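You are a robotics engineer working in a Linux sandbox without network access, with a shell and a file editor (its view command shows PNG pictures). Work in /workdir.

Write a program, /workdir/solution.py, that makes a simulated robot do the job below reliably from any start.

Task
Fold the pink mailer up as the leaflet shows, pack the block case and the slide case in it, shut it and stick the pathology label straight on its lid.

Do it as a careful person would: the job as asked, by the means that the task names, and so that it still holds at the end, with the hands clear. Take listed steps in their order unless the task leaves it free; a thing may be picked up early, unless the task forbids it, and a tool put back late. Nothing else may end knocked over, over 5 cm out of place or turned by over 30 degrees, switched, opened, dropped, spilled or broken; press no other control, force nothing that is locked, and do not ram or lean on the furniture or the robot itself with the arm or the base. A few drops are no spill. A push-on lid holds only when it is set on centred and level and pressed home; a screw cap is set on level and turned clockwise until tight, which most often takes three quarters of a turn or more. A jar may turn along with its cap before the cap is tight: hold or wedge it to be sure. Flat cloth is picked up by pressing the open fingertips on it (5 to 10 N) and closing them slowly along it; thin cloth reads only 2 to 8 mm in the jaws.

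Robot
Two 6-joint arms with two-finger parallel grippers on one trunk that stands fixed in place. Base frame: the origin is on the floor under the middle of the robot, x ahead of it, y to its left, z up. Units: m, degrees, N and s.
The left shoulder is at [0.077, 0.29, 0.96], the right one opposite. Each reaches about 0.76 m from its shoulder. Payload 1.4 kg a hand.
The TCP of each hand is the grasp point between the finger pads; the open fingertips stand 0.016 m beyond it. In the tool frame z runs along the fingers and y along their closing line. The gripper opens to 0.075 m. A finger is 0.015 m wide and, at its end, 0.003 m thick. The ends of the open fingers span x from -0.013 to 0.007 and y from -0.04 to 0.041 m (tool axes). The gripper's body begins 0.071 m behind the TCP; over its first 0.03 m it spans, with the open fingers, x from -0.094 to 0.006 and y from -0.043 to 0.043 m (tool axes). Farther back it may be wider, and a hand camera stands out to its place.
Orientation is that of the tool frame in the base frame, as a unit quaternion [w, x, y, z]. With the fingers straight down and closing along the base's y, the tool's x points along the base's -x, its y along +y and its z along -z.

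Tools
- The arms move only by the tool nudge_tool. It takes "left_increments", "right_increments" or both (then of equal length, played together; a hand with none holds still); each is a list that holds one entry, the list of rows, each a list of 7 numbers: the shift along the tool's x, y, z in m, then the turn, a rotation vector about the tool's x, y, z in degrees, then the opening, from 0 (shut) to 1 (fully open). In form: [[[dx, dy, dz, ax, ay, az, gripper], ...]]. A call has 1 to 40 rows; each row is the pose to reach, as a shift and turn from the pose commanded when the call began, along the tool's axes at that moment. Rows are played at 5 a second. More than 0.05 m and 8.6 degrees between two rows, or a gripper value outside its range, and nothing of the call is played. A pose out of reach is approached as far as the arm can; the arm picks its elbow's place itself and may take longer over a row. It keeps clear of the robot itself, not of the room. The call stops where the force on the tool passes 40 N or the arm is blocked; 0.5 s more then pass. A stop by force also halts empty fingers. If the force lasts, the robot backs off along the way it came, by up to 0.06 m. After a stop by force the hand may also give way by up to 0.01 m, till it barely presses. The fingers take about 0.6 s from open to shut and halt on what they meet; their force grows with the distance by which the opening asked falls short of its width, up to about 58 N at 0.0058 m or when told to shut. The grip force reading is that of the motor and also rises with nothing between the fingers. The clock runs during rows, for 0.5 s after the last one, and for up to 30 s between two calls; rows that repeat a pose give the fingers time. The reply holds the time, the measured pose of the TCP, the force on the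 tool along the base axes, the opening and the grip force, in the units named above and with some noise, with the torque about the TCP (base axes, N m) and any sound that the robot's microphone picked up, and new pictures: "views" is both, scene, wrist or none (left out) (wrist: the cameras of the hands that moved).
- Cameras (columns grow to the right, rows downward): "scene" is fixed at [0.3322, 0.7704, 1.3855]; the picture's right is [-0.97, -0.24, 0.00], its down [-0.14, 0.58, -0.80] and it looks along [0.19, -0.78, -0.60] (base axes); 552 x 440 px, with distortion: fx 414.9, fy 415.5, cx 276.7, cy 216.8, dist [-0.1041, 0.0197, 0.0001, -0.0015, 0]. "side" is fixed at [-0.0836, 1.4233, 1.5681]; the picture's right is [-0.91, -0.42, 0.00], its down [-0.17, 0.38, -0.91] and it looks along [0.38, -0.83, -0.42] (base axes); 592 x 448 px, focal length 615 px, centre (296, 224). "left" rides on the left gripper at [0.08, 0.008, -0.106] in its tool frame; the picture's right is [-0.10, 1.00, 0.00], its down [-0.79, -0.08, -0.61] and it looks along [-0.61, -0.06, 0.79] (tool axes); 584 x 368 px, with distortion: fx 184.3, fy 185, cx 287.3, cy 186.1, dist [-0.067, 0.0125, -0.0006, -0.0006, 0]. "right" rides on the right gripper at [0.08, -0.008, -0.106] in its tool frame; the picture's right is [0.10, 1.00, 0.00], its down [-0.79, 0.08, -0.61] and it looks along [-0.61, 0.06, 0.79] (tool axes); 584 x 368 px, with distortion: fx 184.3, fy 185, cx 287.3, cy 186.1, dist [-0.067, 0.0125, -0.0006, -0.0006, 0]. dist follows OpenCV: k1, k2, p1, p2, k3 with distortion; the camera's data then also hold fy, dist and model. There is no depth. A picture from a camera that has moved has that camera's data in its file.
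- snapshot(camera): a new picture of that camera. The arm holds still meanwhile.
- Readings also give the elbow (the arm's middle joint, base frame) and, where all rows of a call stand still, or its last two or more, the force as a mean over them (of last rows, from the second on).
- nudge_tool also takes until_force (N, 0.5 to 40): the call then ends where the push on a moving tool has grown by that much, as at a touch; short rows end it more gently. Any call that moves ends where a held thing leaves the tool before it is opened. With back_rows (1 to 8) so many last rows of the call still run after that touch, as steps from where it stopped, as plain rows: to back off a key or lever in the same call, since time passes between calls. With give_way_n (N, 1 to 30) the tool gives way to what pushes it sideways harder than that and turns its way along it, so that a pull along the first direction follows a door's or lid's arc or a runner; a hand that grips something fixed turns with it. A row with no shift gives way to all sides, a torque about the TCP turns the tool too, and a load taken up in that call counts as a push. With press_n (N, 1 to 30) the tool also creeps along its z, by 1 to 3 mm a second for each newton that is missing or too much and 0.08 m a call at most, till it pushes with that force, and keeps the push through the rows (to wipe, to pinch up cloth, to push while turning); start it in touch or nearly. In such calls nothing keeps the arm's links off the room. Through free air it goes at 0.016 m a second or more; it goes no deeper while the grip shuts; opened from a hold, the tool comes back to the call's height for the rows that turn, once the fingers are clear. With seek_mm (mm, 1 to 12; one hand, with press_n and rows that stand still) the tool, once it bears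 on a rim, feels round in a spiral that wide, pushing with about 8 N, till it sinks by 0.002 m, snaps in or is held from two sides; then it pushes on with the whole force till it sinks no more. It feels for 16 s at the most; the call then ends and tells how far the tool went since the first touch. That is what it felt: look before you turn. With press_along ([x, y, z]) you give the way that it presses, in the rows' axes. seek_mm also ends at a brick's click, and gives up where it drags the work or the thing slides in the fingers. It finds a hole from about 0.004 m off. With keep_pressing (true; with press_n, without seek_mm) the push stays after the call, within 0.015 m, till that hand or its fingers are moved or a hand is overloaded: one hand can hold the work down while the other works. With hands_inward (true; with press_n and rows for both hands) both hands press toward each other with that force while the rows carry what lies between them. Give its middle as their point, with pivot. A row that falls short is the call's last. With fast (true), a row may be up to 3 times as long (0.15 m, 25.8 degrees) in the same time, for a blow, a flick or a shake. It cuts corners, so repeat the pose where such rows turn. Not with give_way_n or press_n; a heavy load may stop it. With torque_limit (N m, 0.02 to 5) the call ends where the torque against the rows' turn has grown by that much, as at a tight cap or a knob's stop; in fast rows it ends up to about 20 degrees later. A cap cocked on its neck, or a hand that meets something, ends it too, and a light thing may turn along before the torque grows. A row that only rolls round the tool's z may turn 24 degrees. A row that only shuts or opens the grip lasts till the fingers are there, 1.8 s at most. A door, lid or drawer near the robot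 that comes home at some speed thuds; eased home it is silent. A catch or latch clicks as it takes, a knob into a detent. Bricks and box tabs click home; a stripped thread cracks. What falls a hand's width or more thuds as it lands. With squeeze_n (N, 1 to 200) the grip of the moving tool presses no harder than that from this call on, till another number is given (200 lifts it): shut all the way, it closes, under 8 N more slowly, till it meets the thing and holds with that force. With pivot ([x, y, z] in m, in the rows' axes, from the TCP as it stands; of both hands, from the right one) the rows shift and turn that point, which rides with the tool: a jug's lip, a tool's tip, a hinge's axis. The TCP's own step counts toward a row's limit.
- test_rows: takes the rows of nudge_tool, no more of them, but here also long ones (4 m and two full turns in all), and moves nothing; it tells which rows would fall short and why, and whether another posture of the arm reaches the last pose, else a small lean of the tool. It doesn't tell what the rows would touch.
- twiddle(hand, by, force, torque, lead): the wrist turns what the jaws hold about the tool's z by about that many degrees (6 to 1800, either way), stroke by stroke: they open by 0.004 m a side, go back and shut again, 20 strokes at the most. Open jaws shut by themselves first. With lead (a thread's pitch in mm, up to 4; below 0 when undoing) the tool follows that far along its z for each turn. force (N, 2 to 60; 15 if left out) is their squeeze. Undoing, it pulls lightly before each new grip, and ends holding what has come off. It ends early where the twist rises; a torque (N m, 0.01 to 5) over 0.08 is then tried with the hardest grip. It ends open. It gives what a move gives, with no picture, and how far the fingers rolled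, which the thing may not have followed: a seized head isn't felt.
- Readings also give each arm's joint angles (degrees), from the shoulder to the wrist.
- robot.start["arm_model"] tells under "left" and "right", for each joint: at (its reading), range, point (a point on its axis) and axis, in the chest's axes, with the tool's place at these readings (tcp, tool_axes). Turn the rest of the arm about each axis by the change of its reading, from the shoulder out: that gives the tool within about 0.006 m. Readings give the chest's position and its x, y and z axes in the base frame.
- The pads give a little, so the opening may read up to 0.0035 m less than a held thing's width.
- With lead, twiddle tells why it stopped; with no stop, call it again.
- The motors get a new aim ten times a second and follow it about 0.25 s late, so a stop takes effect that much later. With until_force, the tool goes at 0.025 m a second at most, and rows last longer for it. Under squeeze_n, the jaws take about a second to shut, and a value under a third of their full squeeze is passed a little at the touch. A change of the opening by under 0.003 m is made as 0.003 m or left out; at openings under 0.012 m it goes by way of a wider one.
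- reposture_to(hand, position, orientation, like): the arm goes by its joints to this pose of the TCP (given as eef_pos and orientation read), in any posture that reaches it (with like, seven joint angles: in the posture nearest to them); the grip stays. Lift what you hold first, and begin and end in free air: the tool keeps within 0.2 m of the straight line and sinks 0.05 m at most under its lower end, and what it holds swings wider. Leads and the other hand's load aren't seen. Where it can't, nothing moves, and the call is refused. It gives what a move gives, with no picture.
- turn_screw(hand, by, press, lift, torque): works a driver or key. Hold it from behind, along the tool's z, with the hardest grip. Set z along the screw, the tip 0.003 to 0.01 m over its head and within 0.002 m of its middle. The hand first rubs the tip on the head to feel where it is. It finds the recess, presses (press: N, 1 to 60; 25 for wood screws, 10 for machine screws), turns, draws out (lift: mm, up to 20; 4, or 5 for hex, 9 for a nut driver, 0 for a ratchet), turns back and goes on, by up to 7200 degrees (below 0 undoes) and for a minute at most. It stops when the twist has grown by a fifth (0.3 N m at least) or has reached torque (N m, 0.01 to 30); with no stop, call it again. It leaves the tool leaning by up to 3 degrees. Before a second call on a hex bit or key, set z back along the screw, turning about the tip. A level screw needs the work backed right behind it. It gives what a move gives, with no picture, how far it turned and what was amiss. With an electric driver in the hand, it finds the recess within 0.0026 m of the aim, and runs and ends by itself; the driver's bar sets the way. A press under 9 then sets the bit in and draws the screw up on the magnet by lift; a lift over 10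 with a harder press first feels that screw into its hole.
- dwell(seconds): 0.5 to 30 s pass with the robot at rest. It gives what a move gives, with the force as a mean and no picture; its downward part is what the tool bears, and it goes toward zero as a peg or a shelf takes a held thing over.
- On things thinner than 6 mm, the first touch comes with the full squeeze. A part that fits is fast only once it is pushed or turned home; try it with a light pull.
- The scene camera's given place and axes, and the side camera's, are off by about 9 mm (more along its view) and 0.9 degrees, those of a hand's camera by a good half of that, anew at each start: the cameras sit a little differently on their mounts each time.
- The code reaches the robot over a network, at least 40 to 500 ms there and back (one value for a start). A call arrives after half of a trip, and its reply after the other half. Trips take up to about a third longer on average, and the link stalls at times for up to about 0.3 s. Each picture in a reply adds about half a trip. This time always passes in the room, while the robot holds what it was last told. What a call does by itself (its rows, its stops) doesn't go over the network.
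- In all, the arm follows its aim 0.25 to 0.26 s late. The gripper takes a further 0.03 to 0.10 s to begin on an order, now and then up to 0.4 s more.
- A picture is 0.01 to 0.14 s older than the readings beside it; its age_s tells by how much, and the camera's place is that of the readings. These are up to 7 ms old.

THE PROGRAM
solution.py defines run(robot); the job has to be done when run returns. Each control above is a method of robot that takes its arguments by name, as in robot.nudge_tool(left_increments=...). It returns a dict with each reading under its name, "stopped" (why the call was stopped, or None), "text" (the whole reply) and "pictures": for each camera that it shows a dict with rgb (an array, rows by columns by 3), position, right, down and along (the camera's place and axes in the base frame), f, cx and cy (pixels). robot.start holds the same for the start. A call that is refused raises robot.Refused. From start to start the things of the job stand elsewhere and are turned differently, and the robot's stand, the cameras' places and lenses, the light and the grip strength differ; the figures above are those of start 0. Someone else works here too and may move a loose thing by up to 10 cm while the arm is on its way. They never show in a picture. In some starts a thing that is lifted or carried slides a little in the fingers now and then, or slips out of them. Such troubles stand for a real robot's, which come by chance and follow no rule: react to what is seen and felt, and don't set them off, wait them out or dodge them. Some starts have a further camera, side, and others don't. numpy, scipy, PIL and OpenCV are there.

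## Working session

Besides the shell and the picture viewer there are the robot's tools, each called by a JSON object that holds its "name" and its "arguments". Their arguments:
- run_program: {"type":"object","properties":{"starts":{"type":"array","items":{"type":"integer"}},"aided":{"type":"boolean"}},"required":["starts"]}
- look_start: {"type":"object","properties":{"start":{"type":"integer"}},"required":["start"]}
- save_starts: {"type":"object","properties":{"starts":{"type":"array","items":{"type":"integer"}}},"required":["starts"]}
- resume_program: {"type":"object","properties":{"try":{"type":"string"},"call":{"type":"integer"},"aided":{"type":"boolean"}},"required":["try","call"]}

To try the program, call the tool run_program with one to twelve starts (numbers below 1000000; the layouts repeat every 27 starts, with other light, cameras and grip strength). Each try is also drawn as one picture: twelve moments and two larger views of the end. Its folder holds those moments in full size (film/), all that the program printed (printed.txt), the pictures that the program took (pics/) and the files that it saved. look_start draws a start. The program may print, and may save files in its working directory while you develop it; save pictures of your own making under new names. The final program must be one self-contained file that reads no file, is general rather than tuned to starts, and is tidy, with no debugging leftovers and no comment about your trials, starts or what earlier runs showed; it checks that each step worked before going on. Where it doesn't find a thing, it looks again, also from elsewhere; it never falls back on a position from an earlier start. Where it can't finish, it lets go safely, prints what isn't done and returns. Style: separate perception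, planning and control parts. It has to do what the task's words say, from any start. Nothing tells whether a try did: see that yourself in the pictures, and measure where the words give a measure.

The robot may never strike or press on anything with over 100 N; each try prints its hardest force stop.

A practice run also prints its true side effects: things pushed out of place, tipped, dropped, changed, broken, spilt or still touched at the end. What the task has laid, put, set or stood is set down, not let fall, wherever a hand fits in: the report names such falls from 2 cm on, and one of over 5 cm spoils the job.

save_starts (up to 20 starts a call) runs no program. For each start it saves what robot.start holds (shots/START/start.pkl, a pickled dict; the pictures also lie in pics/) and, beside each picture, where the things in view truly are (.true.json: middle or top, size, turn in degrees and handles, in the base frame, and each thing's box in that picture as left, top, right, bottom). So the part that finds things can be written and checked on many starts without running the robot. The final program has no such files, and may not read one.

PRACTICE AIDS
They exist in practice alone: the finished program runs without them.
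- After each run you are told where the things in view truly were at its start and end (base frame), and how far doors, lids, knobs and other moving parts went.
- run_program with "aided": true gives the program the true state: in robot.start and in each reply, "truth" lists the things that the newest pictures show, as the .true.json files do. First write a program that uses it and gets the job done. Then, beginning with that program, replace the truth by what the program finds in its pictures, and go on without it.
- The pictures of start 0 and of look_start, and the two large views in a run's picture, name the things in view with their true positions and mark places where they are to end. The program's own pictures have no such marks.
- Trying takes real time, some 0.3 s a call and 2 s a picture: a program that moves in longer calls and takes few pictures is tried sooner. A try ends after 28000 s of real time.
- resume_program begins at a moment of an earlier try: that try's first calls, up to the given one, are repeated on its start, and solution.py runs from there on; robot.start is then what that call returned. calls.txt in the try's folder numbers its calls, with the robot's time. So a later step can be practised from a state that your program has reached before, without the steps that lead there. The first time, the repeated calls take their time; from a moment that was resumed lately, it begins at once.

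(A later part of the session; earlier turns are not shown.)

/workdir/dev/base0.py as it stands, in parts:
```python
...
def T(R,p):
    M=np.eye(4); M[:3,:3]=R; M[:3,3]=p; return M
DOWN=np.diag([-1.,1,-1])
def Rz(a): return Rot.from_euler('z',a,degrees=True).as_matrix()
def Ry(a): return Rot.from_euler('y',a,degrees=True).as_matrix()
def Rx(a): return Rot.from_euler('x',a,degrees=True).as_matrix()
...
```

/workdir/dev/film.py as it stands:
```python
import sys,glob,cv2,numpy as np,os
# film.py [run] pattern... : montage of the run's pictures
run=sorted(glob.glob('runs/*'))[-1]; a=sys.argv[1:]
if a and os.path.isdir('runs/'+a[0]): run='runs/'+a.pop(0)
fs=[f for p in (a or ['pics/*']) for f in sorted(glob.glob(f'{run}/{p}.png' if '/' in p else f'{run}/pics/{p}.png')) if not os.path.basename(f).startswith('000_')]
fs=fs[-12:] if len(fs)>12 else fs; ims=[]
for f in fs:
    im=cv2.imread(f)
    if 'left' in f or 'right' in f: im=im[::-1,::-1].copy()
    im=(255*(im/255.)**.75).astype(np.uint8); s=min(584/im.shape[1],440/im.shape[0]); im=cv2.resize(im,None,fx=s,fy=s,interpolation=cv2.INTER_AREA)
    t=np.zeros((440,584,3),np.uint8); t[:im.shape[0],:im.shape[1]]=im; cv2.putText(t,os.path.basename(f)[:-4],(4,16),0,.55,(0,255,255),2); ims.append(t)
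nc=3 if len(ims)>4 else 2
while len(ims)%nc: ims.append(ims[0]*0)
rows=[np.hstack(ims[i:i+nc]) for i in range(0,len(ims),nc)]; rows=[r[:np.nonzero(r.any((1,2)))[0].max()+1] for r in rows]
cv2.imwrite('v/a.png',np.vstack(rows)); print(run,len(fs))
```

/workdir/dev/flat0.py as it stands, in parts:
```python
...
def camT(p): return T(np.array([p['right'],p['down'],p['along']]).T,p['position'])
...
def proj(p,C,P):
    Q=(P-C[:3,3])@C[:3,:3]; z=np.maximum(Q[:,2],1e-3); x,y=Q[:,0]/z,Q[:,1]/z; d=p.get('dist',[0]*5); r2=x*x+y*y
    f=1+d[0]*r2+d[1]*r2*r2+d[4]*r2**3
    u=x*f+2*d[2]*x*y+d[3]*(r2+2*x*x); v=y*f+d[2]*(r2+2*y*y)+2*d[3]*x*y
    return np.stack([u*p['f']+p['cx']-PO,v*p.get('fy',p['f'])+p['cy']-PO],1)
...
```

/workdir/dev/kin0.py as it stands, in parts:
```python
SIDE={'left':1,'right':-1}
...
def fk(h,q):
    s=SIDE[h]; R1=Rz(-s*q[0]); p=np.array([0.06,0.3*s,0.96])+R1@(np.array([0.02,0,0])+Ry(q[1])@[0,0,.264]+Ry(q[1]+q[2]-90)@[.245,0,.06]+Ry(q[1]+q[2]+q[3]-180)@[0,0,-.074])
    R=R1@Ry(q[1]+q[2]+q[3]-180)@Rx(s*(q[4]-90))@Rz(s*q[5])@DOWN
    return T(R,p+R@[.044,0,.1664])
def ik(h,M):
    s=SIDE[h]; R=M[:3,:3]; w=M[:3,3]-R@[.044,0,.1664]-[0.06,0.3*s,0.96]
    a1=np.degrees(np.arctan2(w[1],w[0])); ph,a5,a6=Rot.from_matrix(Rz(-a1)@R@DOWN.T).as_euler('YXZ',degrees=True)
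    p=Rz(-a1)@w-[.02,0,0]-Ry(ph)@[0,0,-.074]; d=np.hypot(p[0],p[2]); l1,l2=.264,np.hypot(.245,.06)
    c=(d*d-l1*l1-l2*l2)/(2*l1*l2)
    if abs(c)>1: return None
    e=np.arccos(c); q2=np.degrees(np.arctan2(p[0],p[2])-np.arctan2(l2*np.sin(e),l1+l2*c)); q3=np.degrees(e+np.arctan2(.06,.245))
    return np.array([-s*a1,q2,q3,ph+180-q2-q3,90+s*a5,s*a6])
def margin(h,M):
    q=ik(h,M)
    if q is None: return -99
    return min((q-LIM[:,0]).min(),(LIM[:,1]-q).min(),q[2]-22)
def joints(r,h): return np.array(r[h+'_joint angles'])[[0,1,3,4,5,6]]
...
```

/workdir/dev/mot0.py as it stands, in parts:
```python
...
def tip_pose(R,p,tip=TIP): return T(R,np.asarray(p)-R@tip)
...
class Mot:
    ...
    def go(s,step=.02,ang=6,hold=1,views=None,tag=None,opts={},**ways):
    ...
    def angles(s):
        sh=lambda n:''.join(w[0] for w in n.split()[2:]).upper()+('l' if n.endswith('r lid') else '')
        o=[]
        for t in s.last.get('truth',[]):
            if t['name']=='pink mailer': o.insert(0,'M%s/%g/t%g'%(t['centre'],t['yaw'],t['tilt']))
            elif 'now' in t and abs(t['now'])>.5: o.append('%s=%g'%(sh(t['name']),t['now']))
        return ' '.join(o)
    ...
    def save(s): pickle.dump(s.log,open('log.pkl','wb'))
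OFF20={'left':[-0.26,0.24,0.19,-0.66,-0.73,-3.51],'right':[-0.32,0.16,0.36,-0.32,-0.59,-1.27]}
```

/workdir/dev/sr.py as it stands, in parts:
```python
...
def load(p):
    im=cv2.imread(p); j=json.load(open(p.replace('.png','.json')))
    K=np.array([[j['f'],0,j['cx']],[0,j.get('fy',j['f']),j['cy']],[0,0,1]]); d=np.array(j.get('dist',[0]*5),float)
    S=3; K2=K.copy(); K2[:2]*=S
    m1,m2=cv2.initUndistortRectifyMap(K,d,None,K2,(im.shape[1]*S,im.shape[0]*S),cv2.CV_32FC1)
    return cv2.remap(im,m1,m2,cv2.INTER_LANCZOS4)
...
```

{"name": "run_program", "arguments": {"starts": [20], "aided": true}}

```text
start 20: the program ran to its end; ended at 113 s after 29 calls; force stops 0; side effects: none; picture: runs/013_start20/film.png
truly, at the start (base frame, m): pink mailer middle [0.389, 0.033, 0.741], turned -87.0 degrees; block case middle [0.563, -0.236, 0.758], turned -87.0 degrees; pink mailer inside top [0.393, 0.034, 0.743], turned -87.0 degrees; slide case middle [0.491, -0.24, 0.757], turned -87.0 degrees; pathology label middle [0.664, -0.231, 0.823], turned -87.0 degrees; pink mailer front wall middle [0.306, 0.029, 0.741], turned to 0.0 degrees (shut 90.0, open 0.0); pink mailer left front ear middle [0.303, 0.132, 0.741], turned to -0.0 degrees (shut 90.0, open 0.0); pink mailer right front ear middle [0.312, -0.073, 0.741], turned to -0.0 degrees (shut 90.0, open 0.0); pink mailer left outer wall middle [0.384, 0.148, 0.741], turned to -0.0 degrees (shut 90.0, open 0.0); pink mailer right outer wall middle [0.395, -0.081, 0.741], turned to -0.0 degrees (shut 90.0, open 0.0); pink mailer right inner wall middle [0.398, -0.15, 0.741], turned to -0.0 degrees (shut 90.0, open 0.0); pink mailer left wall top middle [0.382, 0.183, 0.741], turned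 to -0.0 degrees (shut 90.0, open 0.0); pink mailer right wall top middle [0.396, -0.116, 0.741], turned to -0.0 degrees (shut 90.0, open 0.0); pink mailer back wall middle [0.472, 0.037, 0.741], turned to -0.0 degrees (shut 90.0, open 0.0); pink mailer left inner wall middle [0.38, 0.217, 0.741], turned to -0.0 degrees (shut 90.0, open 0.0); pink mailer left back ear middle [0.466, 0.14, 0.741], turned to 0.0 degrees (shut 90.0, open 0.0)
truly, at the end (base frame, m): pink mailer middle [0.398, 0.029, 0.742], turned -89.0 degrees; block case middle [0.563, -0.236, 0.758], turned -87.0 degrees; pink mailer inside top [0.402, 0.029, 0.743], turned -89.0 degrees; slide case middle [0.491, -0.24, 0.757], turned -87.0 degrees; pathology label middle [0.664, -0.231, 0.823], turned -87.0 degrees; pink mailer right front ear middle [0.319, -0.065, 0.761], turned to 55.8 degrees (shut 90.0, open 0.0); pink mailer right outer wall middle [0.401, -0.086, 0.742], turned to 0.1 degrees (shut 90.0, open 0.0); pink mailer right wall top middle [0.401, -0.121, 0.742], turned to 0.1 degrees (shut 90.0, open 0.0); pink mailer front wall middle [0.315, 0.027, 0.742], turned to 1.2 degrees (shut 90.0, open 0.0); pink mailer right inner wall middle [0.402, -0.154, 0.742], turned to 0.0 degrees (shut 90.0, open 0.0); pink mailer right back ear middle [0.482, -0.071, 0.742], turned to 0.0 degrees (shut 90.0, open 0.0); pink mailer back wall middle [0.481, 0.031, 0.742], turned to -0.0 degrees (shut 90.0, open 0.0); pink mailer left front ear middle [0.314, 0.13, 0.742], turned to 0.3 degrees (shut 90.0, open 0.0); pink mailer left outer wall middle [0.395, 0.144, 0.742], turned to 0.2 degrees (shut 90.0, open 0.0); pink mailer right lid wing middle [0.564, -0.062, 0.742], turned to 0.0 degrees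 (shut 90.0, open 0.0); pink mailer left back ear middle [0.477, 0.134, 0.742], turned to 0.4 degrees (shut 90.0, open 0.0)
truly, parts that move: pink mailer front wall turns from 90 (shut) to 0 (open) degrees: 0 at the start, -0.9 to 1.2 on the way, 1.2 at the end; pink mailer left front ear turns from 90 (shut) to 0 (open) degrees: -0 at the start, -0 to 0.3 on the way, 0.3 at the end; pink mailer right front ear turns from 90 (shut) to 0 (open) degrees: -0 at the start, -0 to 118.4 on the way, 55.8 at the end; pink mailer left outer wall turns from 90 (shut) to 0 (open) degrees: -0 at the start, -0 to 0.5 on the way, 0.2 at the end; pink mailer right outer wall turns from 90 (shut) to 0 (open) degrees: -0 at the start, -0 to 1.2 on the way, 0.1 at the end; pink mailer right inner wall turns from 90 (shut) to 0 (open) degrees: -0 at the start, -0 to -0 on the way, 0 at the end; pink mailer left wall top turns from 90 (shut) to 0 (open) degrees: -0 at the start, -0 to -0 on the way, 0 at the end; pink mailer right wall top turns from 90 (shut) to 0 (open) degrees: -0 at the start, -0 to 0.1 on the way, 0.1 at the end
] e[1.8 -1.4 -0.6] F[-0.1 0.2 1.3] w37.5 M[0.389, 0.033, 0.742]/-87/t0 RFE=16.6
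6 under R tip[95.6 -73.6 20.5] e[25.7 -1.6 -6.4] F[4.9 0.3 0.6] w37.7 M[0.389, 0.033, 0.742]/-87/t0 RFE=37.7
7 pinch R tip[85.5 -73.1 22.4] e[1.3 -1.1 -4.1] F[-2.2 1.7 0.6] w2.0 M[0.389, 0.033, 0.742]/-87/t0 RFE=75.7
8 free L tip[-394.9 -101.6 222.9] e[-2.1 -1.1 -1.1] F[0.8 -1.5 -1.0] w0.0 M[0.389, 0.035, 0.742]/-87/t0 RFE=74.7
9 fold75 R tip[84.9 -73.5 24.3] e[0.7 -1.5 -2.2] F[-0.6 0.1 -0.6] w2.0 M[0.39, 0.035, 0.743]/-87/t1 RFE=74.3
10   open R tip[93.4 -74.9 21.8] e[2.4 -2.9 -2.0] F[0.4 1.4 1.1] w67.0 M[0.389, 0.042, 0.742]/-89/t0 RFE=40.6
11   pinch R tip[71.1 -67.2 36.9] e[-13.2 4.8 10.3] F[-0.1 -1.2 3.2] w2.0 M[0.387, 0.056, 0.742]/-89/t0 RFE=68.3
12 fold90 R tip[61.2 -67.4 39.7] e[-15.8 4.6 12.2] F[-0.2 -1.4 6.4] w2.0 M[0.387, 0.056, 0.742]/-89/t0 RFE=83.6 FW=-0.6
13   open R tip[85.6 -73.5 23.0] e[1.4 -1.5 -3.6] F[-1.4 2.0 -1.0] w67.0 M[0.389, 0.061, 0.742]/-90/t0 RFE=43.4
14   pinch R tip[74.0 -72.0 36.8] e[-10.3 -0.0 10.3] F[-1.9 0.5 3.4] w2.2 M[0.387, 0.055, 0.742]/-88/t0 RFE=68
15 fold105 R tip[54.3 -71.9 40.6] e[-15.5 0.1 14.1] F[-0.9 -1.2 7.6] w2.0 M[0.387, 0.055, 0.742]/-87/t0 RFE=99
16   open R tip[79.0 -74.9 24.0] e[2.0 -2.9 -3.5] F[-1.7 1.8 -0.5] w67.8 M[0.388, 0.057, 0.742]/-88/t0 RFE=49.5
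17   pinch R tip[77.1 -69.8 34.7] e[-7.2 2.2 8.1] F[-0.8 1.7 3.2] w2.0 M[0.392, 0.049, 0.742]/-87/t0 RFE=72.5 ROW=1.2
18 fold120 R tip[50.9 -71.2 34.6] e[-12.1 0.8 10.9] F[-0.9 -1.1 4.5] w2.0 M[0.392, 0.049, 0.742]/-87/t0 RFE=116.1 FW=-0.9 ROW=1
19   open R tip[71.2 -74.3 23.8] e[1.5 -2.3 -2.7] F[-2.1 1.7 -0.6] w67.0 M[0.391, 0.049, 0.742]/-87/t0 RFE=58.7 ROW=0.6
20   pinch R tip[83.5 -74.3 32.4] e[-0.7 -2.3 5.8] F[0.5 1.1 2.9] w2.0 M[0.395, 0.039, 0.742]/-88/t0 RFE=74.4
21 fold120 R tip[58.7 -75.4 31.5] e[-4.3 -3.4 7.8] F[1.3 -2.2 3.3] w2.0 M[0.395, 0.039, 0.742]/-88/t0 RFE=118.2
22   open R tip[71.6 -75.1 24.0] e[1.8 -3.1 -2.6] F[-1.7 1.3 -0.3] w67.8 M[0.395, 0.039, 0.742]/-88/t0 RFE=69.8
22 dwell M[0.395, 0.039, 0.742]/-88/t0 RFE=69.8
22 dwell M[0.395, 0.039, 0.742]/-88/t0 RFE=69.8
22 dwell M[0.395, 0.039, 0.742]/-88/t0 RFE=69.8
23   pinch R tip[90.2 -77.0 24.5] e[6.0 -5.0 -2.1] F[-0.1 0.6 -0.3] w2.0 M[0.397, 0.028, 0.742]/-88/t0 RFE=76.7
24 fold45 R tip[100.4 -77.8 17.5] e[3.6 -5.8 -1.8] F[1.9 -1.0 2.6] w2.0 M[0.398, 0.029, 0.742]/-89/t0 RFE=45.8 FW=1.2
25   open R tip[92.3 -72.9 22.9] e[1.3 -0.9 -0.9] F[0.6 0.4 -0.5] w67.5 M[0.398, 0.029, 0.742]/-89/t0 RFE=55.8 FW=1.2
```

```bash
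cd /workdir; head -14 runs/013_start20/printed.txt; python3 dev/film.py
```

```text
4 lift R tip[94.8 -71.9 33.7] e[19.9 0.1 -4.2] F[3.8 0.8 0.7] w37.7 M[0.389, 0.033, 0.742]/-87/t0 RFE=41.2
5 back R tip[118.6 -73.4 7.3] e[1.8 -1.4 -0.6] F[-0.1 0.2 1.3] w37.5 M[0.389, 0.033, 0.742]/-87/t0 RFE=16.6
6 under R tip[95.6 -73.6 20.5] e[25.7 -1.6 -6.4] F[4.9 0.3 0.6] w37.7 M[0.389, 0.033, 0.742]/-87/t0 RFE=37.7
7 pinch R tip[85.5 -73.1 22.4] e[1.3 -1.1 -4.1] F[-2.2 1.7 0.6] w2.0 M[0.389, 0.033, 0.742]/-87/t0 RFE=75.7
8 free L tip[-394.9 -101.6 222.9] e[-2.1 -1.1 -1.1] F[0.8 -1.5 -1.0] w0.0 M[0.389, 0.035, 0.742]/-87/t0 RFE=74.7
9 fold75 R tip[84.9 -73.5 24.3] e[0.7 -1.5 -2.2] F[-0.6 0.1 -0.6] w2.0 M[0.39, 0.035, 0.743]/-87/t1 RFE=74.3
10   open R tip[93.4 -74.9 21.8] e[2.4 -2.9 -2.0] F[0.4 1.4 1.1] w67.0 M[0.389, 0.042, 0.742]/-89/t0 RFE=40.6
11   pinch R tip[71.1 -67.2 36.9] e[-13.2 4.8 10.3] F[-0.1 -1.2 3.2] w2.0 M[0.387, 0.056, 0.742]/-89/t0 RFE=68.3
12 fold90 R tip[61.2 -67.4 39.7] e[-15.8 4.6 12.2] F[-0.2 -1.4 6.4] w2.0 M[0.387, 0.056, 0.742]/-89/t0 RFE=83.6 FW=-0.6
13   open R tip[85.6 -73.5 23.0] e[1.4 -1.5 -3.6] F[-1.4 2.0 -1.0] w67.0 M[0.389, 0.061, 0.742]/-90/t0 RFE=43.4
14   pinch R tip[74.0 -72.0 36.8] e[-10.3 -0.0 10.3] F[-1.9 0.5 3.4] w2.2 M[0.387, 0.055, 0.742]/-88/t0 RFE=68
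15 fold105 R tip[54.3 -71.9 40.6] e[-15.5 0.1 14.1] F[-0.9 -1.2 7.6] w2.0 M[0.387, 0.055, 0.742]/-87/t0 RFE=99
16   open R tip[79.0 -74.9 24.0] e[2.0 -2.9 -3.5] F[-1.7 1.8 -0.5] w67.8 M[0.388, 0.057, 0.742]/-88/t0 RFE=49.5
17   pinch R tip[77.1 -69.8 34.7] e[-7.2 2.2 8.1] F[-0.8 1.7 3.2] w2.0 M[0.392, 0.049, 0.742]/-87/t0 RFE=72.5 ROW=1.2
runs/013_start20 3
```

```bash
cd /workdir
cat > dev/e9.py <<'E'
def restore(robot,run,n,off=OFF20):
    L=pickle.load(open(f'/workdir/runs/{run}/log.pkl','rb')); e=[x for x in L if x[0]==n][0]
    return Mot(robot,off,state=(e[2],n))
def run(robot):
    m=restore(robot,'013_start20',7); B=m.B=T(Rz(-87),[.389,.033,.740])
    W=lambda x,y,z:(B@[x/1e3,y/1e3,z/1e3,1])[:3]
    RL=Rz(-45)@Ry(-25)@DOWN; Y=-72
    RR=lambda t:Rz(3)@Rx(t)@DOWN
    A=lambda r,a:(79+r*np.cos(np.radians(a)),-.5+r*np.sin(np.radians(a)))
    G=lambda a,r=24:tip_pose(RR(90-a),W(A(r,a)[0],Y,A(r,a)[1]))
    m.go(left=[dict(F=[0,0,0],n=1),tip_pose(RL,W(-50,-80,30)),tip_pose(RL,W(-170,-10,30)),tip_pose(RL,W(-170,-10,2)),dict(F=[0,0,-8],n=2)],step=.03)
    for a,t in ((90,0),(90,0),(90,10),(90,30),(120,0),(120,10),(120,30),(120,30)):
        m.go(right=[G(x) for x in np.linspace(75,a,4)]); t0=m.last['time']; s=m.angles()
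        if t: m.last=robot.dwell(seconds=t)
        s2=m.angles()
        m.go(right=[dict(M=G(a-15),g=.5,n=6),dict(M=G(75,20),g=.9,n=6)])
        print(a,t,s.split()[-1],s2.split()[-1],'->',m.angles())
        m.go(right=[dict(M=G(75),g=0,n=8)])
    m.save()
E
cat dev/base0.py dev/kin0.py dev/mot0.py dev/e9.py > solution.py
```

```text
(no output)
```

{"name": "resume_program", "arguments": {"try": "013_start20", "call": 7, "aided": true}}

```text
start 20: the program ran to its end; ended at 210 s after 30 calls; force stops 0; side effects: post box right front ear is still touched; post box left inner is still touched; picture: runs/014_start20/film.png
truly, at the start (base frame, m): pink mailer middle [0.389, 0.033, 0.741], turned -87.0 degrees; block case middle [0.563, -0.236, 0.758], turned -87.0 degrees; pink mailer inside top [0.393, 0.034, 0.743], turned -87.0 degrees; slide case middle [0.491, -0.24, 0.757], turned -87.0 degrees; pathology label middle [0.664, -0.231, 0.823], turned -87.0 degrees; pink mailer front wall middle [0.306, 0.029, 0.741], turned to 0.0 degrees (shut 90.0, open 0.0); pink mailer left front ear middle [0.303, 0.132, 0.741], turned to -0.0 degrees (shut 90.0, open 0.0); pink mailer right front ear middle [0.312, -0.073, 0.741], turned to -0.0 degrees (shut 90.0, open 0.0); pink mailer left outer wall middle [0.384, 0.148, 0.741], turned to -0.0 degrees (shut 90.0, open 0.0); pink mailer right outer wall middle [0.395, -0.081, 0.741], turned to -0.0 degrees (shut 90.0, open 0.0); pink mailer right inner wall middle [0.398, -0.15, 0.741], turned to -0.0 degrees (shut 90.0, open 0.0); pink mailer left wall top middle [0.382, 0.183, 0.741], turned to -0.0 degrees (shut 90.0, open 0.0); pink mailer right wall top middle [0.396, -0.116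, 0.741], turned to -0.0 degrees (shut 90.0, open 0.0); pink mailer back wall middle [0.472, 0.037, 0.741], turned to -0.0 degrees (shut 90.0, open 0.0); pink mailer left inner wall middle [0.38, 0.217, 0.741], turned to -0.0 degrees (shut 90.0, open 0.0); pink mailer left back ear middle [0.466, 0.14, 0.741], turned to 0.0 degrees (shut 90.0, open 0.0)
truly, at the end (base frame, m): pink mailer middle [0.39, 0.034, 0.742], turned -87.0 degrees; block case middle [0.563, -0.236, 0.758], turned -87.0 degrees; pink mailer inside top [0.394, 0.034, 0.743], turned -87.0 degrees; slide case middle [0.491, -0.24, 0.757], turned -87.0 degrees; pathology label middle [0.664, -0.231, 0.823], turned -87.0 degrees; pink mailer right front ear middle [0.314, -0.056, 0.764], turned to 75.1 degrees (shut 90.0, open 0.0); pink mailer left inner wall middle [0.381, 0.218, 0.741], turned to 0.3 degrees (shut 90.0, open 0.0); pink mailer left wall top middle [0.382, 0.184, 0.741], turned to -0.3 degrees (shut 90.0, open 0.0); pink mailer left outer wall middle [0.384, 0.149, 0.742], turned to 0.0 degrees (shut 90.0, open 0.0); pink mailer right outer wall middle [0.397, -0.081, 0.742], turned to 0.0 degrees (shut 90.0, open 0.0); pink mailer left front ear middle [0.303, 0.132, 0.742], turned to 0.7 degrees (shut 90.0, open 0.0); pink mailer front wall middle [0.308, 0.03, 0.742], turned to 0.0 degrees (shut 90.0, open 0.0); pink mailer right wall top middle [0.399, -0.115, 0.742], turned to -0.0 degrees (shut 90.0, open 0.0); pink mailer right inner wall middle [0.4, -0.149, 0.742], turned to -0.0 degrees (shut 90.0, open 0.0); pink mailer left back ear middle [0.466, 0.141, 0.742], turned to 0.5 degrees (shut 90.0, open 0.0); pink mailer right back ear middle [0.477, -0.064, 0.742],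 turned to -0.0 degrees (shut 90.0, open 0.0)
truly, parts that move: pink mailer front wall turns from 90 (shut) to 0 (open) degrees: 0 at the start, -0.3 to 0.3 on the way, 0 at the end; pink mailer left front ear turns from 90 (shut) to 0 (open) degrees: -0 at the start, -0 to 0.7 on the way, 0.7 at the end; pink mailer right front ear turns from 90 (shut) to 0 (open) degrees: -0 at the start, -0 to 119.9 on the way, 75.1 at the end; pink mailer left outer wall turns from 90 (shut) to 0 (open) degrees: -0 at the start, -0.3 to 0.7 on the way, 0 at the end; pink mailer right outer wall turns from 90 (shut) to 0 (open) degrees: -0 at the start, -0 to -0 on the way, 0 at the end; pink mailer right inner wall turns from 90 (shut) to 0 (open) degrees: -0 at the start, -0 to -0 on the way, -0 at the end; pink mailer left wall top turns from 90 (shut) to 0 (open) degrees: -0 at the start, -0.4 to 0.2 on the way, -0.3 at the end; pink mailer right wall top turns from 90 (shut) to 0 (open) degrees: -0 at the start, -0 to -0 on the way, -0 at the end
90 0 RFE=89.5 RFE=89.5 -> M[0.389, 0.035, 0.742]/-87/t0 RFE=44.8
90 0 LFE=0.6 LFE=0.6 -> M[0.389, 0.034, 0.742]/-87/t0 RFE=46.4 LFE=0.6
90 10 LFE=0.6 LFE=0.6 -> M[0.389, 0.034, 0.742]/-87/t0 RFE=51.2 LFE=0.6
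90 30 LFE=0.6 LFE=0.6 -> M[0.389, 0.034, 0.742]/-87/t0 RFE=51.4 LFE=0.6
120 0 LFE=0.6 LFE=0.6 -> M[0.39, 0.034, 0.742]/-87/t0 RFE=60.5 LFE=0.6
120 10 LFE=0.6 LFE=0.6 -> M[0.39, 0.034, 0.742]/-87/t0 RFE=70 LFE=0.7
120 30 LFE=0.7 LFE=0.7 -> M[0.39, 0.034, 0.742]/-87/t0 RFE=70.9 LFE=0.7
120 30 LFE=0.7 LFE=0.7 -> M[0.39, 0.034, 0.742]/-87/t0 RFE=70.9 LFE=0.7
```

```bash
cd /workdir
cat > dev/lay.py <<'E'
import sys; sys.path.insert(0,'dev')
exec(open('dev/base0.py').read()); exec(open('dev/flat0.py').read())
import json
ims=[]
for n in range(27):
    S=pickle.load(open(f'shots/{n}/start.pkl','rb'))
    xs=np.arange(.95,.1,-.003); ys=np.arange(.6,-.5,-.003); X,Y=np.meshgrid(xs,ys,indexing='ij'); P=np.c_[X.ravel(),Y.ravel(),X.ravel()*0+.74]
    out=np.zeros((len(P),3),np.uint8); done=np.zeros(len(P),bool)
    for c in('scene','side'):
        if c not in S['pictures']: continue
        p=S['pictures'][c]; C=camT(p); u=proj(p,C,P); H,W=p['rgb'].shape[:2]; Q=(P-C[:3,3])@C[:3,:3]
        ok=(u[:,0]>0)&(u[:,1]>0)&(u[:,0]<W-1)&(u[:,1]<H-1)&(np.hypot(Q[:,0],Q[:,1])<Q[:,2]*1.1)&~done
        out[ok]=p['rgb'][u[ok,1].round().astype(int),u[ok,0].round().astype(int)]; done|=ok
    im=out.reshape(*X.shape,3)[...,::-1].copy()
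    px=lambda x,y:(int((.6-y)/.003),int((.95-x)/.003))
    for y in(.3,-.3):
        cv2.circle(im,px(.06,y),int(.5/.003),(0,255,255),1)
    cv2.line(im,px(.95,0),px(.1,0),(255,0,0),1); cv2.line(im,px(.3,.6),px(.3,-.5),(255,0,0),1)
    cv2.putText(im,str(n),(4,22),0,.8,(0,0,255),2); ims.append(im)
ims+= [ims[0]*0]*3
cv2.imwrite('v/a.png',np.vstack([np.hstack(ims[i:i+5]) for i in range(0,30,5)]))
E
python3 dev/lay.py
```

```text
(no output)
```

View /workdir/v/a.png

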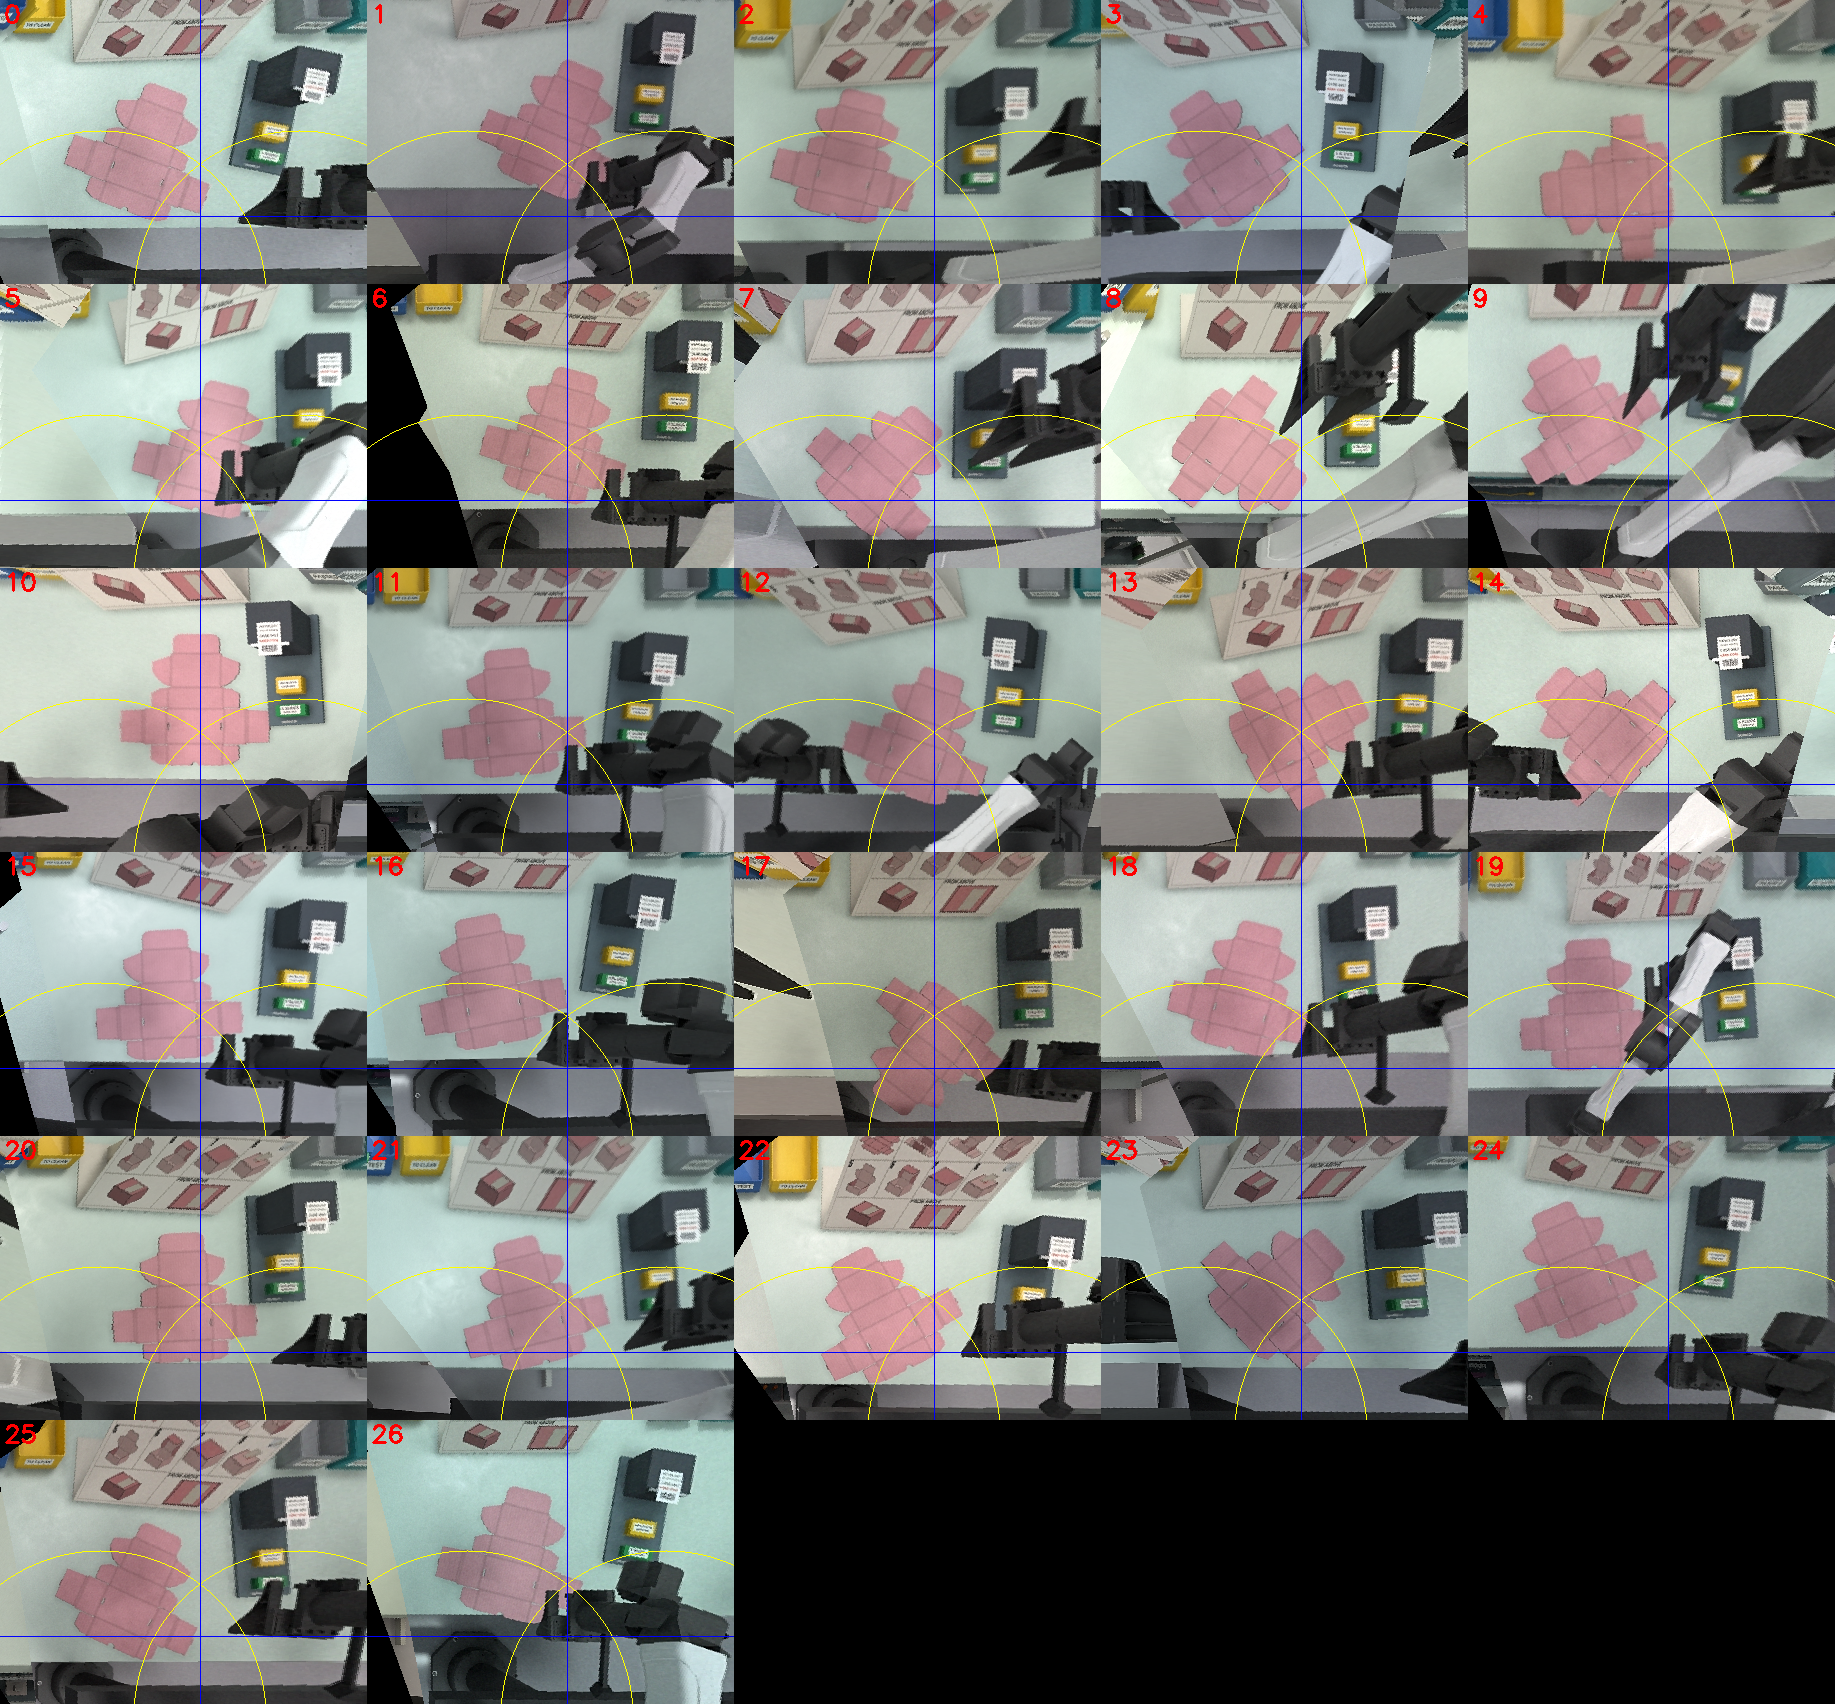

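```bash
cd /workdir; python3 - <<'E'
exec(open('dev/base0.py').read()); exec(open('dev/kin0.py').read()); exec(open('dev/mot0.py').read())
L=pickle.load(open('runs/014_start20/log.pkl','rb'))
for n,tag,a,r in L[1:]:
    ang=[t['now'] for t in r['truth'] if t['name'].endswith('right front ear')]
    M=fk('right',joints(r,'right')+OFF20['right']); F=np.array(r['right_ft_force']); Tq=np.array(r['right_ft_torque'])
    piv=[t['pivot'] for t in r['truth'] if t['name'].endswith('right front ear')][0]
    print(n,ang,r['right_grip_width'],F,Tq,'Mhinge %.3f'%(Tq+np.cross(M[:3,3]-piv,F))[0],'lag',(ik('right',a['right']['cmd'])-joints(r,'right')).round(1))
E
cat > /tmp/t.py <<'E'
import pickle
L=pickle.load(open('/workdir/runs/014_start20/log.pkl','rb')); print(L[2][3]['text'])
E
python3 /tmp/t.py
```

```text
9 [89.5] 0.002 [-0.5 -2.5 -0.7] [0.05 0.04 0.07] Mhinge 0.142 lag [ 0.2  1.1 -1.   0.6  1.1  0.9]
10 [44.8] 0.0673 [ 0.1 -0.1  1.8] [-0.02  0.02  0.02] Mhinge -0.033 lag [-0.   1.   0.5 -0.7 -0.5  0.4]
11 [74.4] 0.002 [0.  0.5 0.4] [ 0.   -0.05 -0.07] Mhinge -0.021 lag [-0.4 -1.9 -0.6  0.8 -0.  -0.5]
12 [87.8] 0.002 [-2.2 -1.8  0. ] [0.1  0.01 0.13] Mhinge 0.161 lag [ 0.4  1.5 -1.4  0.9  1.3  1. ]
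13 [46.4] 0.0678 [0.4 1.  1.5] [ 0.   -0.03  0.  ] Mhinge -0.046 lag [ 0.1  1.3  0.3 -0.6 -0.6  0.5]
14 [74.5] 0.002 [ 0.2  0.1 -0.1] [ 0.01 -0.04 -0.09] Mhinge 0.008 lag [-0.4 -1.6 -0.7  0.5 -0.3 -0.4]
15 [88.8] 0.002 [-2.1 -1.5  0.7] [ 0.03 -0.01  0.14] Mhinge 0.083 lag [ 0.2  1.2 -1.1  0.6  1.1  1. ]
16 [51.2] 0.0673 [-0.1  0.1  1.2] [-0.02  0.03 -0.02] Mhinge -0.034 lag [-0.1  1.2  0.3 -0.5 -0.6  0.3]
17 [74.4] 0.002 [-1.2  0.3 -0.3] [ 0.06 -0.03 -0.04] Mhinge 0.053 lag [-0.4 -1.8 -0.9  1.  -0.3 -0.5]
18 [88.4] 0.002 [-1.4 -0.5  0.6] [0.08 0.03 0.16] Mhinge 0.096 lag [ 0.3  1.1 -1.1  0.7  1.2  1.1]
19 [51.4] 0.0673 [0.4 0.1 1.5] [-0.05  0.02  0.04] Mhinge -0.065 lag [ 0.1  1.   0.5 -0.7 -0.4  0.4]
20 [74.1] 0.002 [-0.3  1.2 -0.2] [ 0.06  0.01 -0.03] Mhinge 0.023 lag [-0.4 -1.7 -0.8  1.   0.6 -0.5]
21 [119.5] 0.002 [-2.2 -3.2  0.3] [0.06 0.07 0.14] Mhinge 0.165 lag [ 0.3  1.1 -1.1  0.3  0.7  1.5]
22 [60.5] 0.0675 [ 1.6  1.1 -1. ] [-0.06  0.03 -0.02] Mhinge -0.080 lag [-0.3 -1.8  1.  -1.3 -1.3 -0.8]
23 [74.0] 0.002 [0.3 0.5 0.3] [ 0.03 -0.01  0.03] Mhinge 0.011 lag [-0.4 -1.7  0.2  1.  -0.1 -0.5]
24 [119.1] 0.002 [-1.3 -2.4 -0.2] [0.03 0.05 0.11] Mhinge 0.103 lag [ 0.2  1.5 -1.6  0.1  0.8  1.2]
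25 [70.0] 0.0673 [ 2.4  1.3 -0.4] [-0.06 -0.01  0.04] Mhinge -0.096 lag [-0.4 -1.5  0.9 -1.2 -1.  -0.7]
26 [74.2] 0.002 [-0.6  1.8  0.1] [-0.02 -0.05  0.02] Mhinge -0.080 lag [-0.4 -1.8  0.3  0.8  0.  -0.4]
27 [119.5] 0.002 [-2.7 -2.7  0.7] [0.   0.03 0.16] Mhinge 0.094 lag [ 0.4  0.8 -0.9 -0.3  1.2  1.4]
28 [70.9] 0.068 [ 1.7  1.  -0.5] [-0.03  0.01  0.02] Mhinge -0.055 lag [-0.4 -1.2  0.5 -1.1 -1.2 -0.9]
29 [75.0] 0.002 [0.5 0.6 0.4] [-0.04 -0.02  0.07] Mhinge -0.064 lag [-0.4 -1.8 -0.6  0.8 -0.6 -0.4]
30 [119.3] 0.002 [-1.8 -2.9  0.2] [ 0.02 -0.03  0.16] Mhinge 0.116 lag [ 0.4  1.5 -1.5  0.7  0.7  1.8]
31 [70.9] 0.0673 [ 1.4  2.  -1.2] [-0.04  0.02  0.  ] Mhinge -0.091 lag [-0.5 -1.3  0.7 -1.1 -1.4 -1. ]
32 [75.1] 0.002 [-0.5  0.   0.1] [ 0.02 -0.03  0.02] Mhinge 0.019 lag [-0.5 -1.6 -0.2  0.8 -0.6 -0.4]
time: 31.2
left_eef_pos: [0.3558, 0.21, 0.7572]
left_orientation: [0.175, 0.343, 0.919, -0.086]
left_ft_force: [-2.3, 1.2, 20.5]
left_ft_torque: [0.05, 0.06, -0.02]
left_grip_width: 0.0
left_grip_force: 39.3
left_joint angles: [13.9, 22.7, 0.0, 135.9, 2.3, 78.0, -25.1]
left_elbow: [0.1779, 0.2711, 1.2038]
right_eef_pos: [0.3211, -0.0558, 0.7744]
right_orientation: [-0.004, -0.018, 0.992, 0.125]
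right_ft_force: [0.1, -0.1, 1.8]
right_ft_torque: [-0.02, 0.02, 0.02]
right_grip_width: 0.0673
right_grip_force: 0.0
right_joint angles: [33.6, 35.0, 0.0, 110.5, 27.1, 77.6, 32.3]
right_elbow: [0.2031, -0.2051, 1.1761]
right joints allow a turn about the tool's z of: [80.0, -160.0]
chest position: [-0.0003, -0.0001, 0.96]
chest axes: [[1.0, 0.0, 0.0003], [0.0, 1.0, 0.0001], [-0.0003, -0.0001, 1.0]]
```

```bash
cd /workdir
cat > dev/e10.py <<'E'
def run(robot):
    m=Mot(robot,{h:[0]*6 for h in SIDE}); rng=np.random.default_rng(1); out=[]
    m.go(left=[T(DOWN,[.3,.3,.92])],right=[T(DOWN,[.3,-.3,.92])],step=.04)
    def rows(h,Ms):
        inv=np.linalg.inv(m.a[h]['cmd']); return [[[*map(float,(inv@M)[:3,3]),*map(float,Rot.from_matrix((inv@M)[:3,:3]).as_rotvec(degrees=True)),g[h]] for M in Ms]]
    while len(out)<150:
        x=rng.uniform(.3,.48); y=rng.uniform(-.05,.1); P={}; g={h:float(rng.choice([0,1])) for h in SIDE}
        for h,s in SIDE.items():
            R=Rx(-s*rng.uniform(-10,40))@Ry(-rng.uniform(-5,45))@Rz(-s*rng.choice([0,0,45,90,-30])+rng.uniform(-15,15))@DOWN
            p=np.array([x+rng.uniform(-.06,.06),y,.76+rng.uniform(0,.05)])
            P[h]=[T(R,p+[0,s*d,0]) for d in np.linspace(.17,0,35)]
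        if min(margin(h,M) for h in SIDE for M in P[h][::4]+P[h][-1:])<4: continue
        r=robot.test_rows(left_increments=rows('left',P['left']),right_increments=rows('right',P['right']))
        if len(out)<3: print({k:v for k,v in r.items() if k!='truth'})
        out.append((P,g,r['text']))
    pickle.dump(out,open('data.pkl','wb'))
E
cat dev/base0.py dev/kin0.py dev/mot0.py dev/e10.py > solution.py
```

```text
(no output)
```

{"name": "run_program", "arguments": {"starts": [20], "aided": true}}

```text
start 20: the program ran to its end; ended at 49 s after 151 calls; force stops 0; side effects: none; picture: runs/015_start20/film.png
truly, at the start (base frame, m): pink mailer middle [0.389, 0.033, 0.741], turned -87.0 degrees; block case middle [0.563, -0.236, 0.758], turned -87.0 degrees; pink mailer inside top [0.393, 0.034, 0.743], turned -87.0 degrees; slide case middle [0.491, -0.24, 0.757], turned -87.0 degrees; pathology label middle [0.664, -0.231, 0.823], turned -87.0 degrees; pink mailer front wall middle [0.306, 0.029, 0.741], turned to 0.0 degrees (shut 90.0, open 0.0); pink mailer left front ear middle [0.303, 0.132, 0.741], turned to -0.0 degrees (shut 90.0, open 0.0); pink mailer right front ear middle [0.312, -0.073, 0.741], turned to -0.0 degrees (shut 90.0, open 0.0); pink mailer left outer wall middle [0.384, 0.148, 0.741], turned to -0.0 degrees (shut 90.0, open 0.0); pink mailer right outer wall middle [0.395, -0.081, 0.741], turned to -0.0 degrees (shut 90.0, open 0.0); pink mailer right inner wall middle [0.398, -0.15, 0.741], turned to -0.0 degrees (shut 90.0, open 0.0); pink mailer left wall top middle [0.382, 0.183, 0.741], turned to -0.0 degrees (shut 90.0, open 0.0); pink mailer right wall top middle [0.396, -0.116, 0.741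], turned to -0.0 degrees (shut 90.0, open 0.0); pink mailer back wall middle [0.472, 0.037, 0.741], turned to -0.0 degrees (shut 90.0, open 0.0); pink mailer left inner wall middle [0.38, 0.217, 0.741], turned to -0.0 degrees (shut 90.0, open 0.0); pink mailer left back ear middle [0.466, 0.14, 0.741], turned to 0.0 degrees (shut 90.0, open 0.0)
truly, at the end (base frame, m): pink mailer middle [0.389, 0.033, 0.741], turned -87.0 degrees; block case middle [0.563, -0.236, 0.758], turned -87.0 degrees; pink mailer inside top [0.393, 0.034, 0.743], turned -87.0 degrees; slide case middle [0.491, -0.24, 0.757], turned -87.0 degrees; pathology label middle [0.664, -0.231, 0.823], turned -87.0 degrees; pink mailer left inner wall middle [0.38, 0.217, 0.741], turned to -0.0 degrees (shut 90.0, open 0.0); pink mailer left wall top middle [0.382, 0.183, 0.741], turned to -0.0 degrees (shut 90.0, open 0.0); pink mailer left front ear middle [0.303, 0.132, 0.741], turned to -0.0 degrees (shut 90.0, open 0.0); pink mailer left outer wall middle [0.384, 0.148, 0.741], turned to -0.0 degrees (shut 90.0, open 0.0); pink mailer right inner wall middle [0.398, -0.15, 0.741], turned to -0.0 degrees (shut 90.0, open 0.0); pink mailer right wall top middle [0.396, -0.116, 0.741], turned to -0.0 degrees (shut 90.0, open 0.0); pink mailer left back ear middle [0.466, 0.14, 0.741], turned to 0.0 degrees (shut 90.0, open 0.0); pink mailer right front ear middle [0.312, -0.073, 0.741], turned to -0.0 degrees (shut 90.0, open 0.0); pink mailer right outer wall middle [0.395, -0.081, 0.741], turned to -0.0 degrees (shut 90.0, open 0.0); pink mailer front wall middle [0.306, 0.029, 0.741], turned to 0.0 degrees (shut 90.0, open 0.0); pink mailer right back ear middle [0.475, -0.065, 0.741], turned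 to 0.0 degrees (shut 90.0, open 0.0)
truly, parts that move: pink mailer front wall turns from 90 (shut) to 0 (open) degrees: 0 at the start, 0 to 0 on the way, 0 at the end; pink mailer left front ear turns from 90 (shut) to 0 (open) degrees: -0 at the start, -0 to -0 on the way, -0 at the end; pink mailer right front ear turns from 90 (shut) to 0 (open) degrees: -0 at the start, -0 to -0 on the way, -0 at the end; pink mailer left outer wall turns from 90 (shut) to 0 (open) degrees: -0 at the start, -0 to -0 on the way, -0 at the end; pink mailer right outer wall turns from 90 (shut) to 0 (open) degrees: -0 at the start, -0 to -0 on the way, -0 at the end; pink mailer right inner wall turns from 90 (shut) to 0 (open) degrees: -0 at the start, -0 to -0 on the way, -0 at the end; pink mailer left wall top turns from 90 (shut) to 0 (open) degrees: -0 at the start, -0 to -0 on the way, -0 at the end; pink mailer right wall top turns from 90 (shut) to 0 (open) degrees: -0 at the start, -0 to -0 on the way, -0 at the end
{'stopped': None, 'text': 'every row is in reach', 'every row is in reach': '', 'pictures': {}}
{'stopped': None, 'text': 'every row is in reach', 'every row is in reach': '', 'pictures': {}}
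{'stopped': None, 'text': 'every row is in reach', 'every row is in reach': '', 'pictures': {}}
```

```bash
cd /workdir; python3 - <<'E'
import pickle,collections
D=pickle.load(open('runs/015_start20/data.pkl','rb'))
for k,v in collections.Counter(d[2][:330] for d in D).most_common(8): print(v,k)
E
```

```text
110 every row is in reach
3 left hand would fall short: row 33 (row 33: the arm would meet the other arm; short by 0.005 m and 0.0 degrees; another posture of the arm reaches the last pose)
3 left hand would fall short: row 33 (row 33: the arm would meet the other arm; short by 0.004 m and 0.0 degrees; another posture of the arm reaches the last pose)
2 left hand would fall short: row 32 (row 32: the arm would meet the other arm; short by 0.005 m and 0.0 degrees; another posture of the arm reaches the last pose)
2 left hand would fall short: row 27 (row 27: the arm would meet the other arm; short by 0.003 m and 0.0 degrees; another posture of the arm reaches the last pose)
1 left hand would fall short: row 23 (row 23: the arm would meet the other arm; short by 0.003 m and 0.0 degrees; another posture of the arm reaches the last pose)
1 right hand would fall short: row 1, 2 (row 1: the arm would meet the robot's body; short by 0.004 m and 0.0 degrees; another posture of the arm reaches the last pose)
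1 left hand would fall short: row 1, 2, 3, 4, 5, 6, 7, 8, 9, 10, 11, 12, 13, 14, 15, 16, 17, 18, 19, 20, 21, 22, 23, 24, 25, 26, 27, 28, 29, 30, 31, 32, 33, 34, 35 (row 1: the arm would meet the robot's body; short by 0.004 m and 1.0 degrees; no clear posture reaches the last pose from here; it does with the tool turned by [-4.0, 
```

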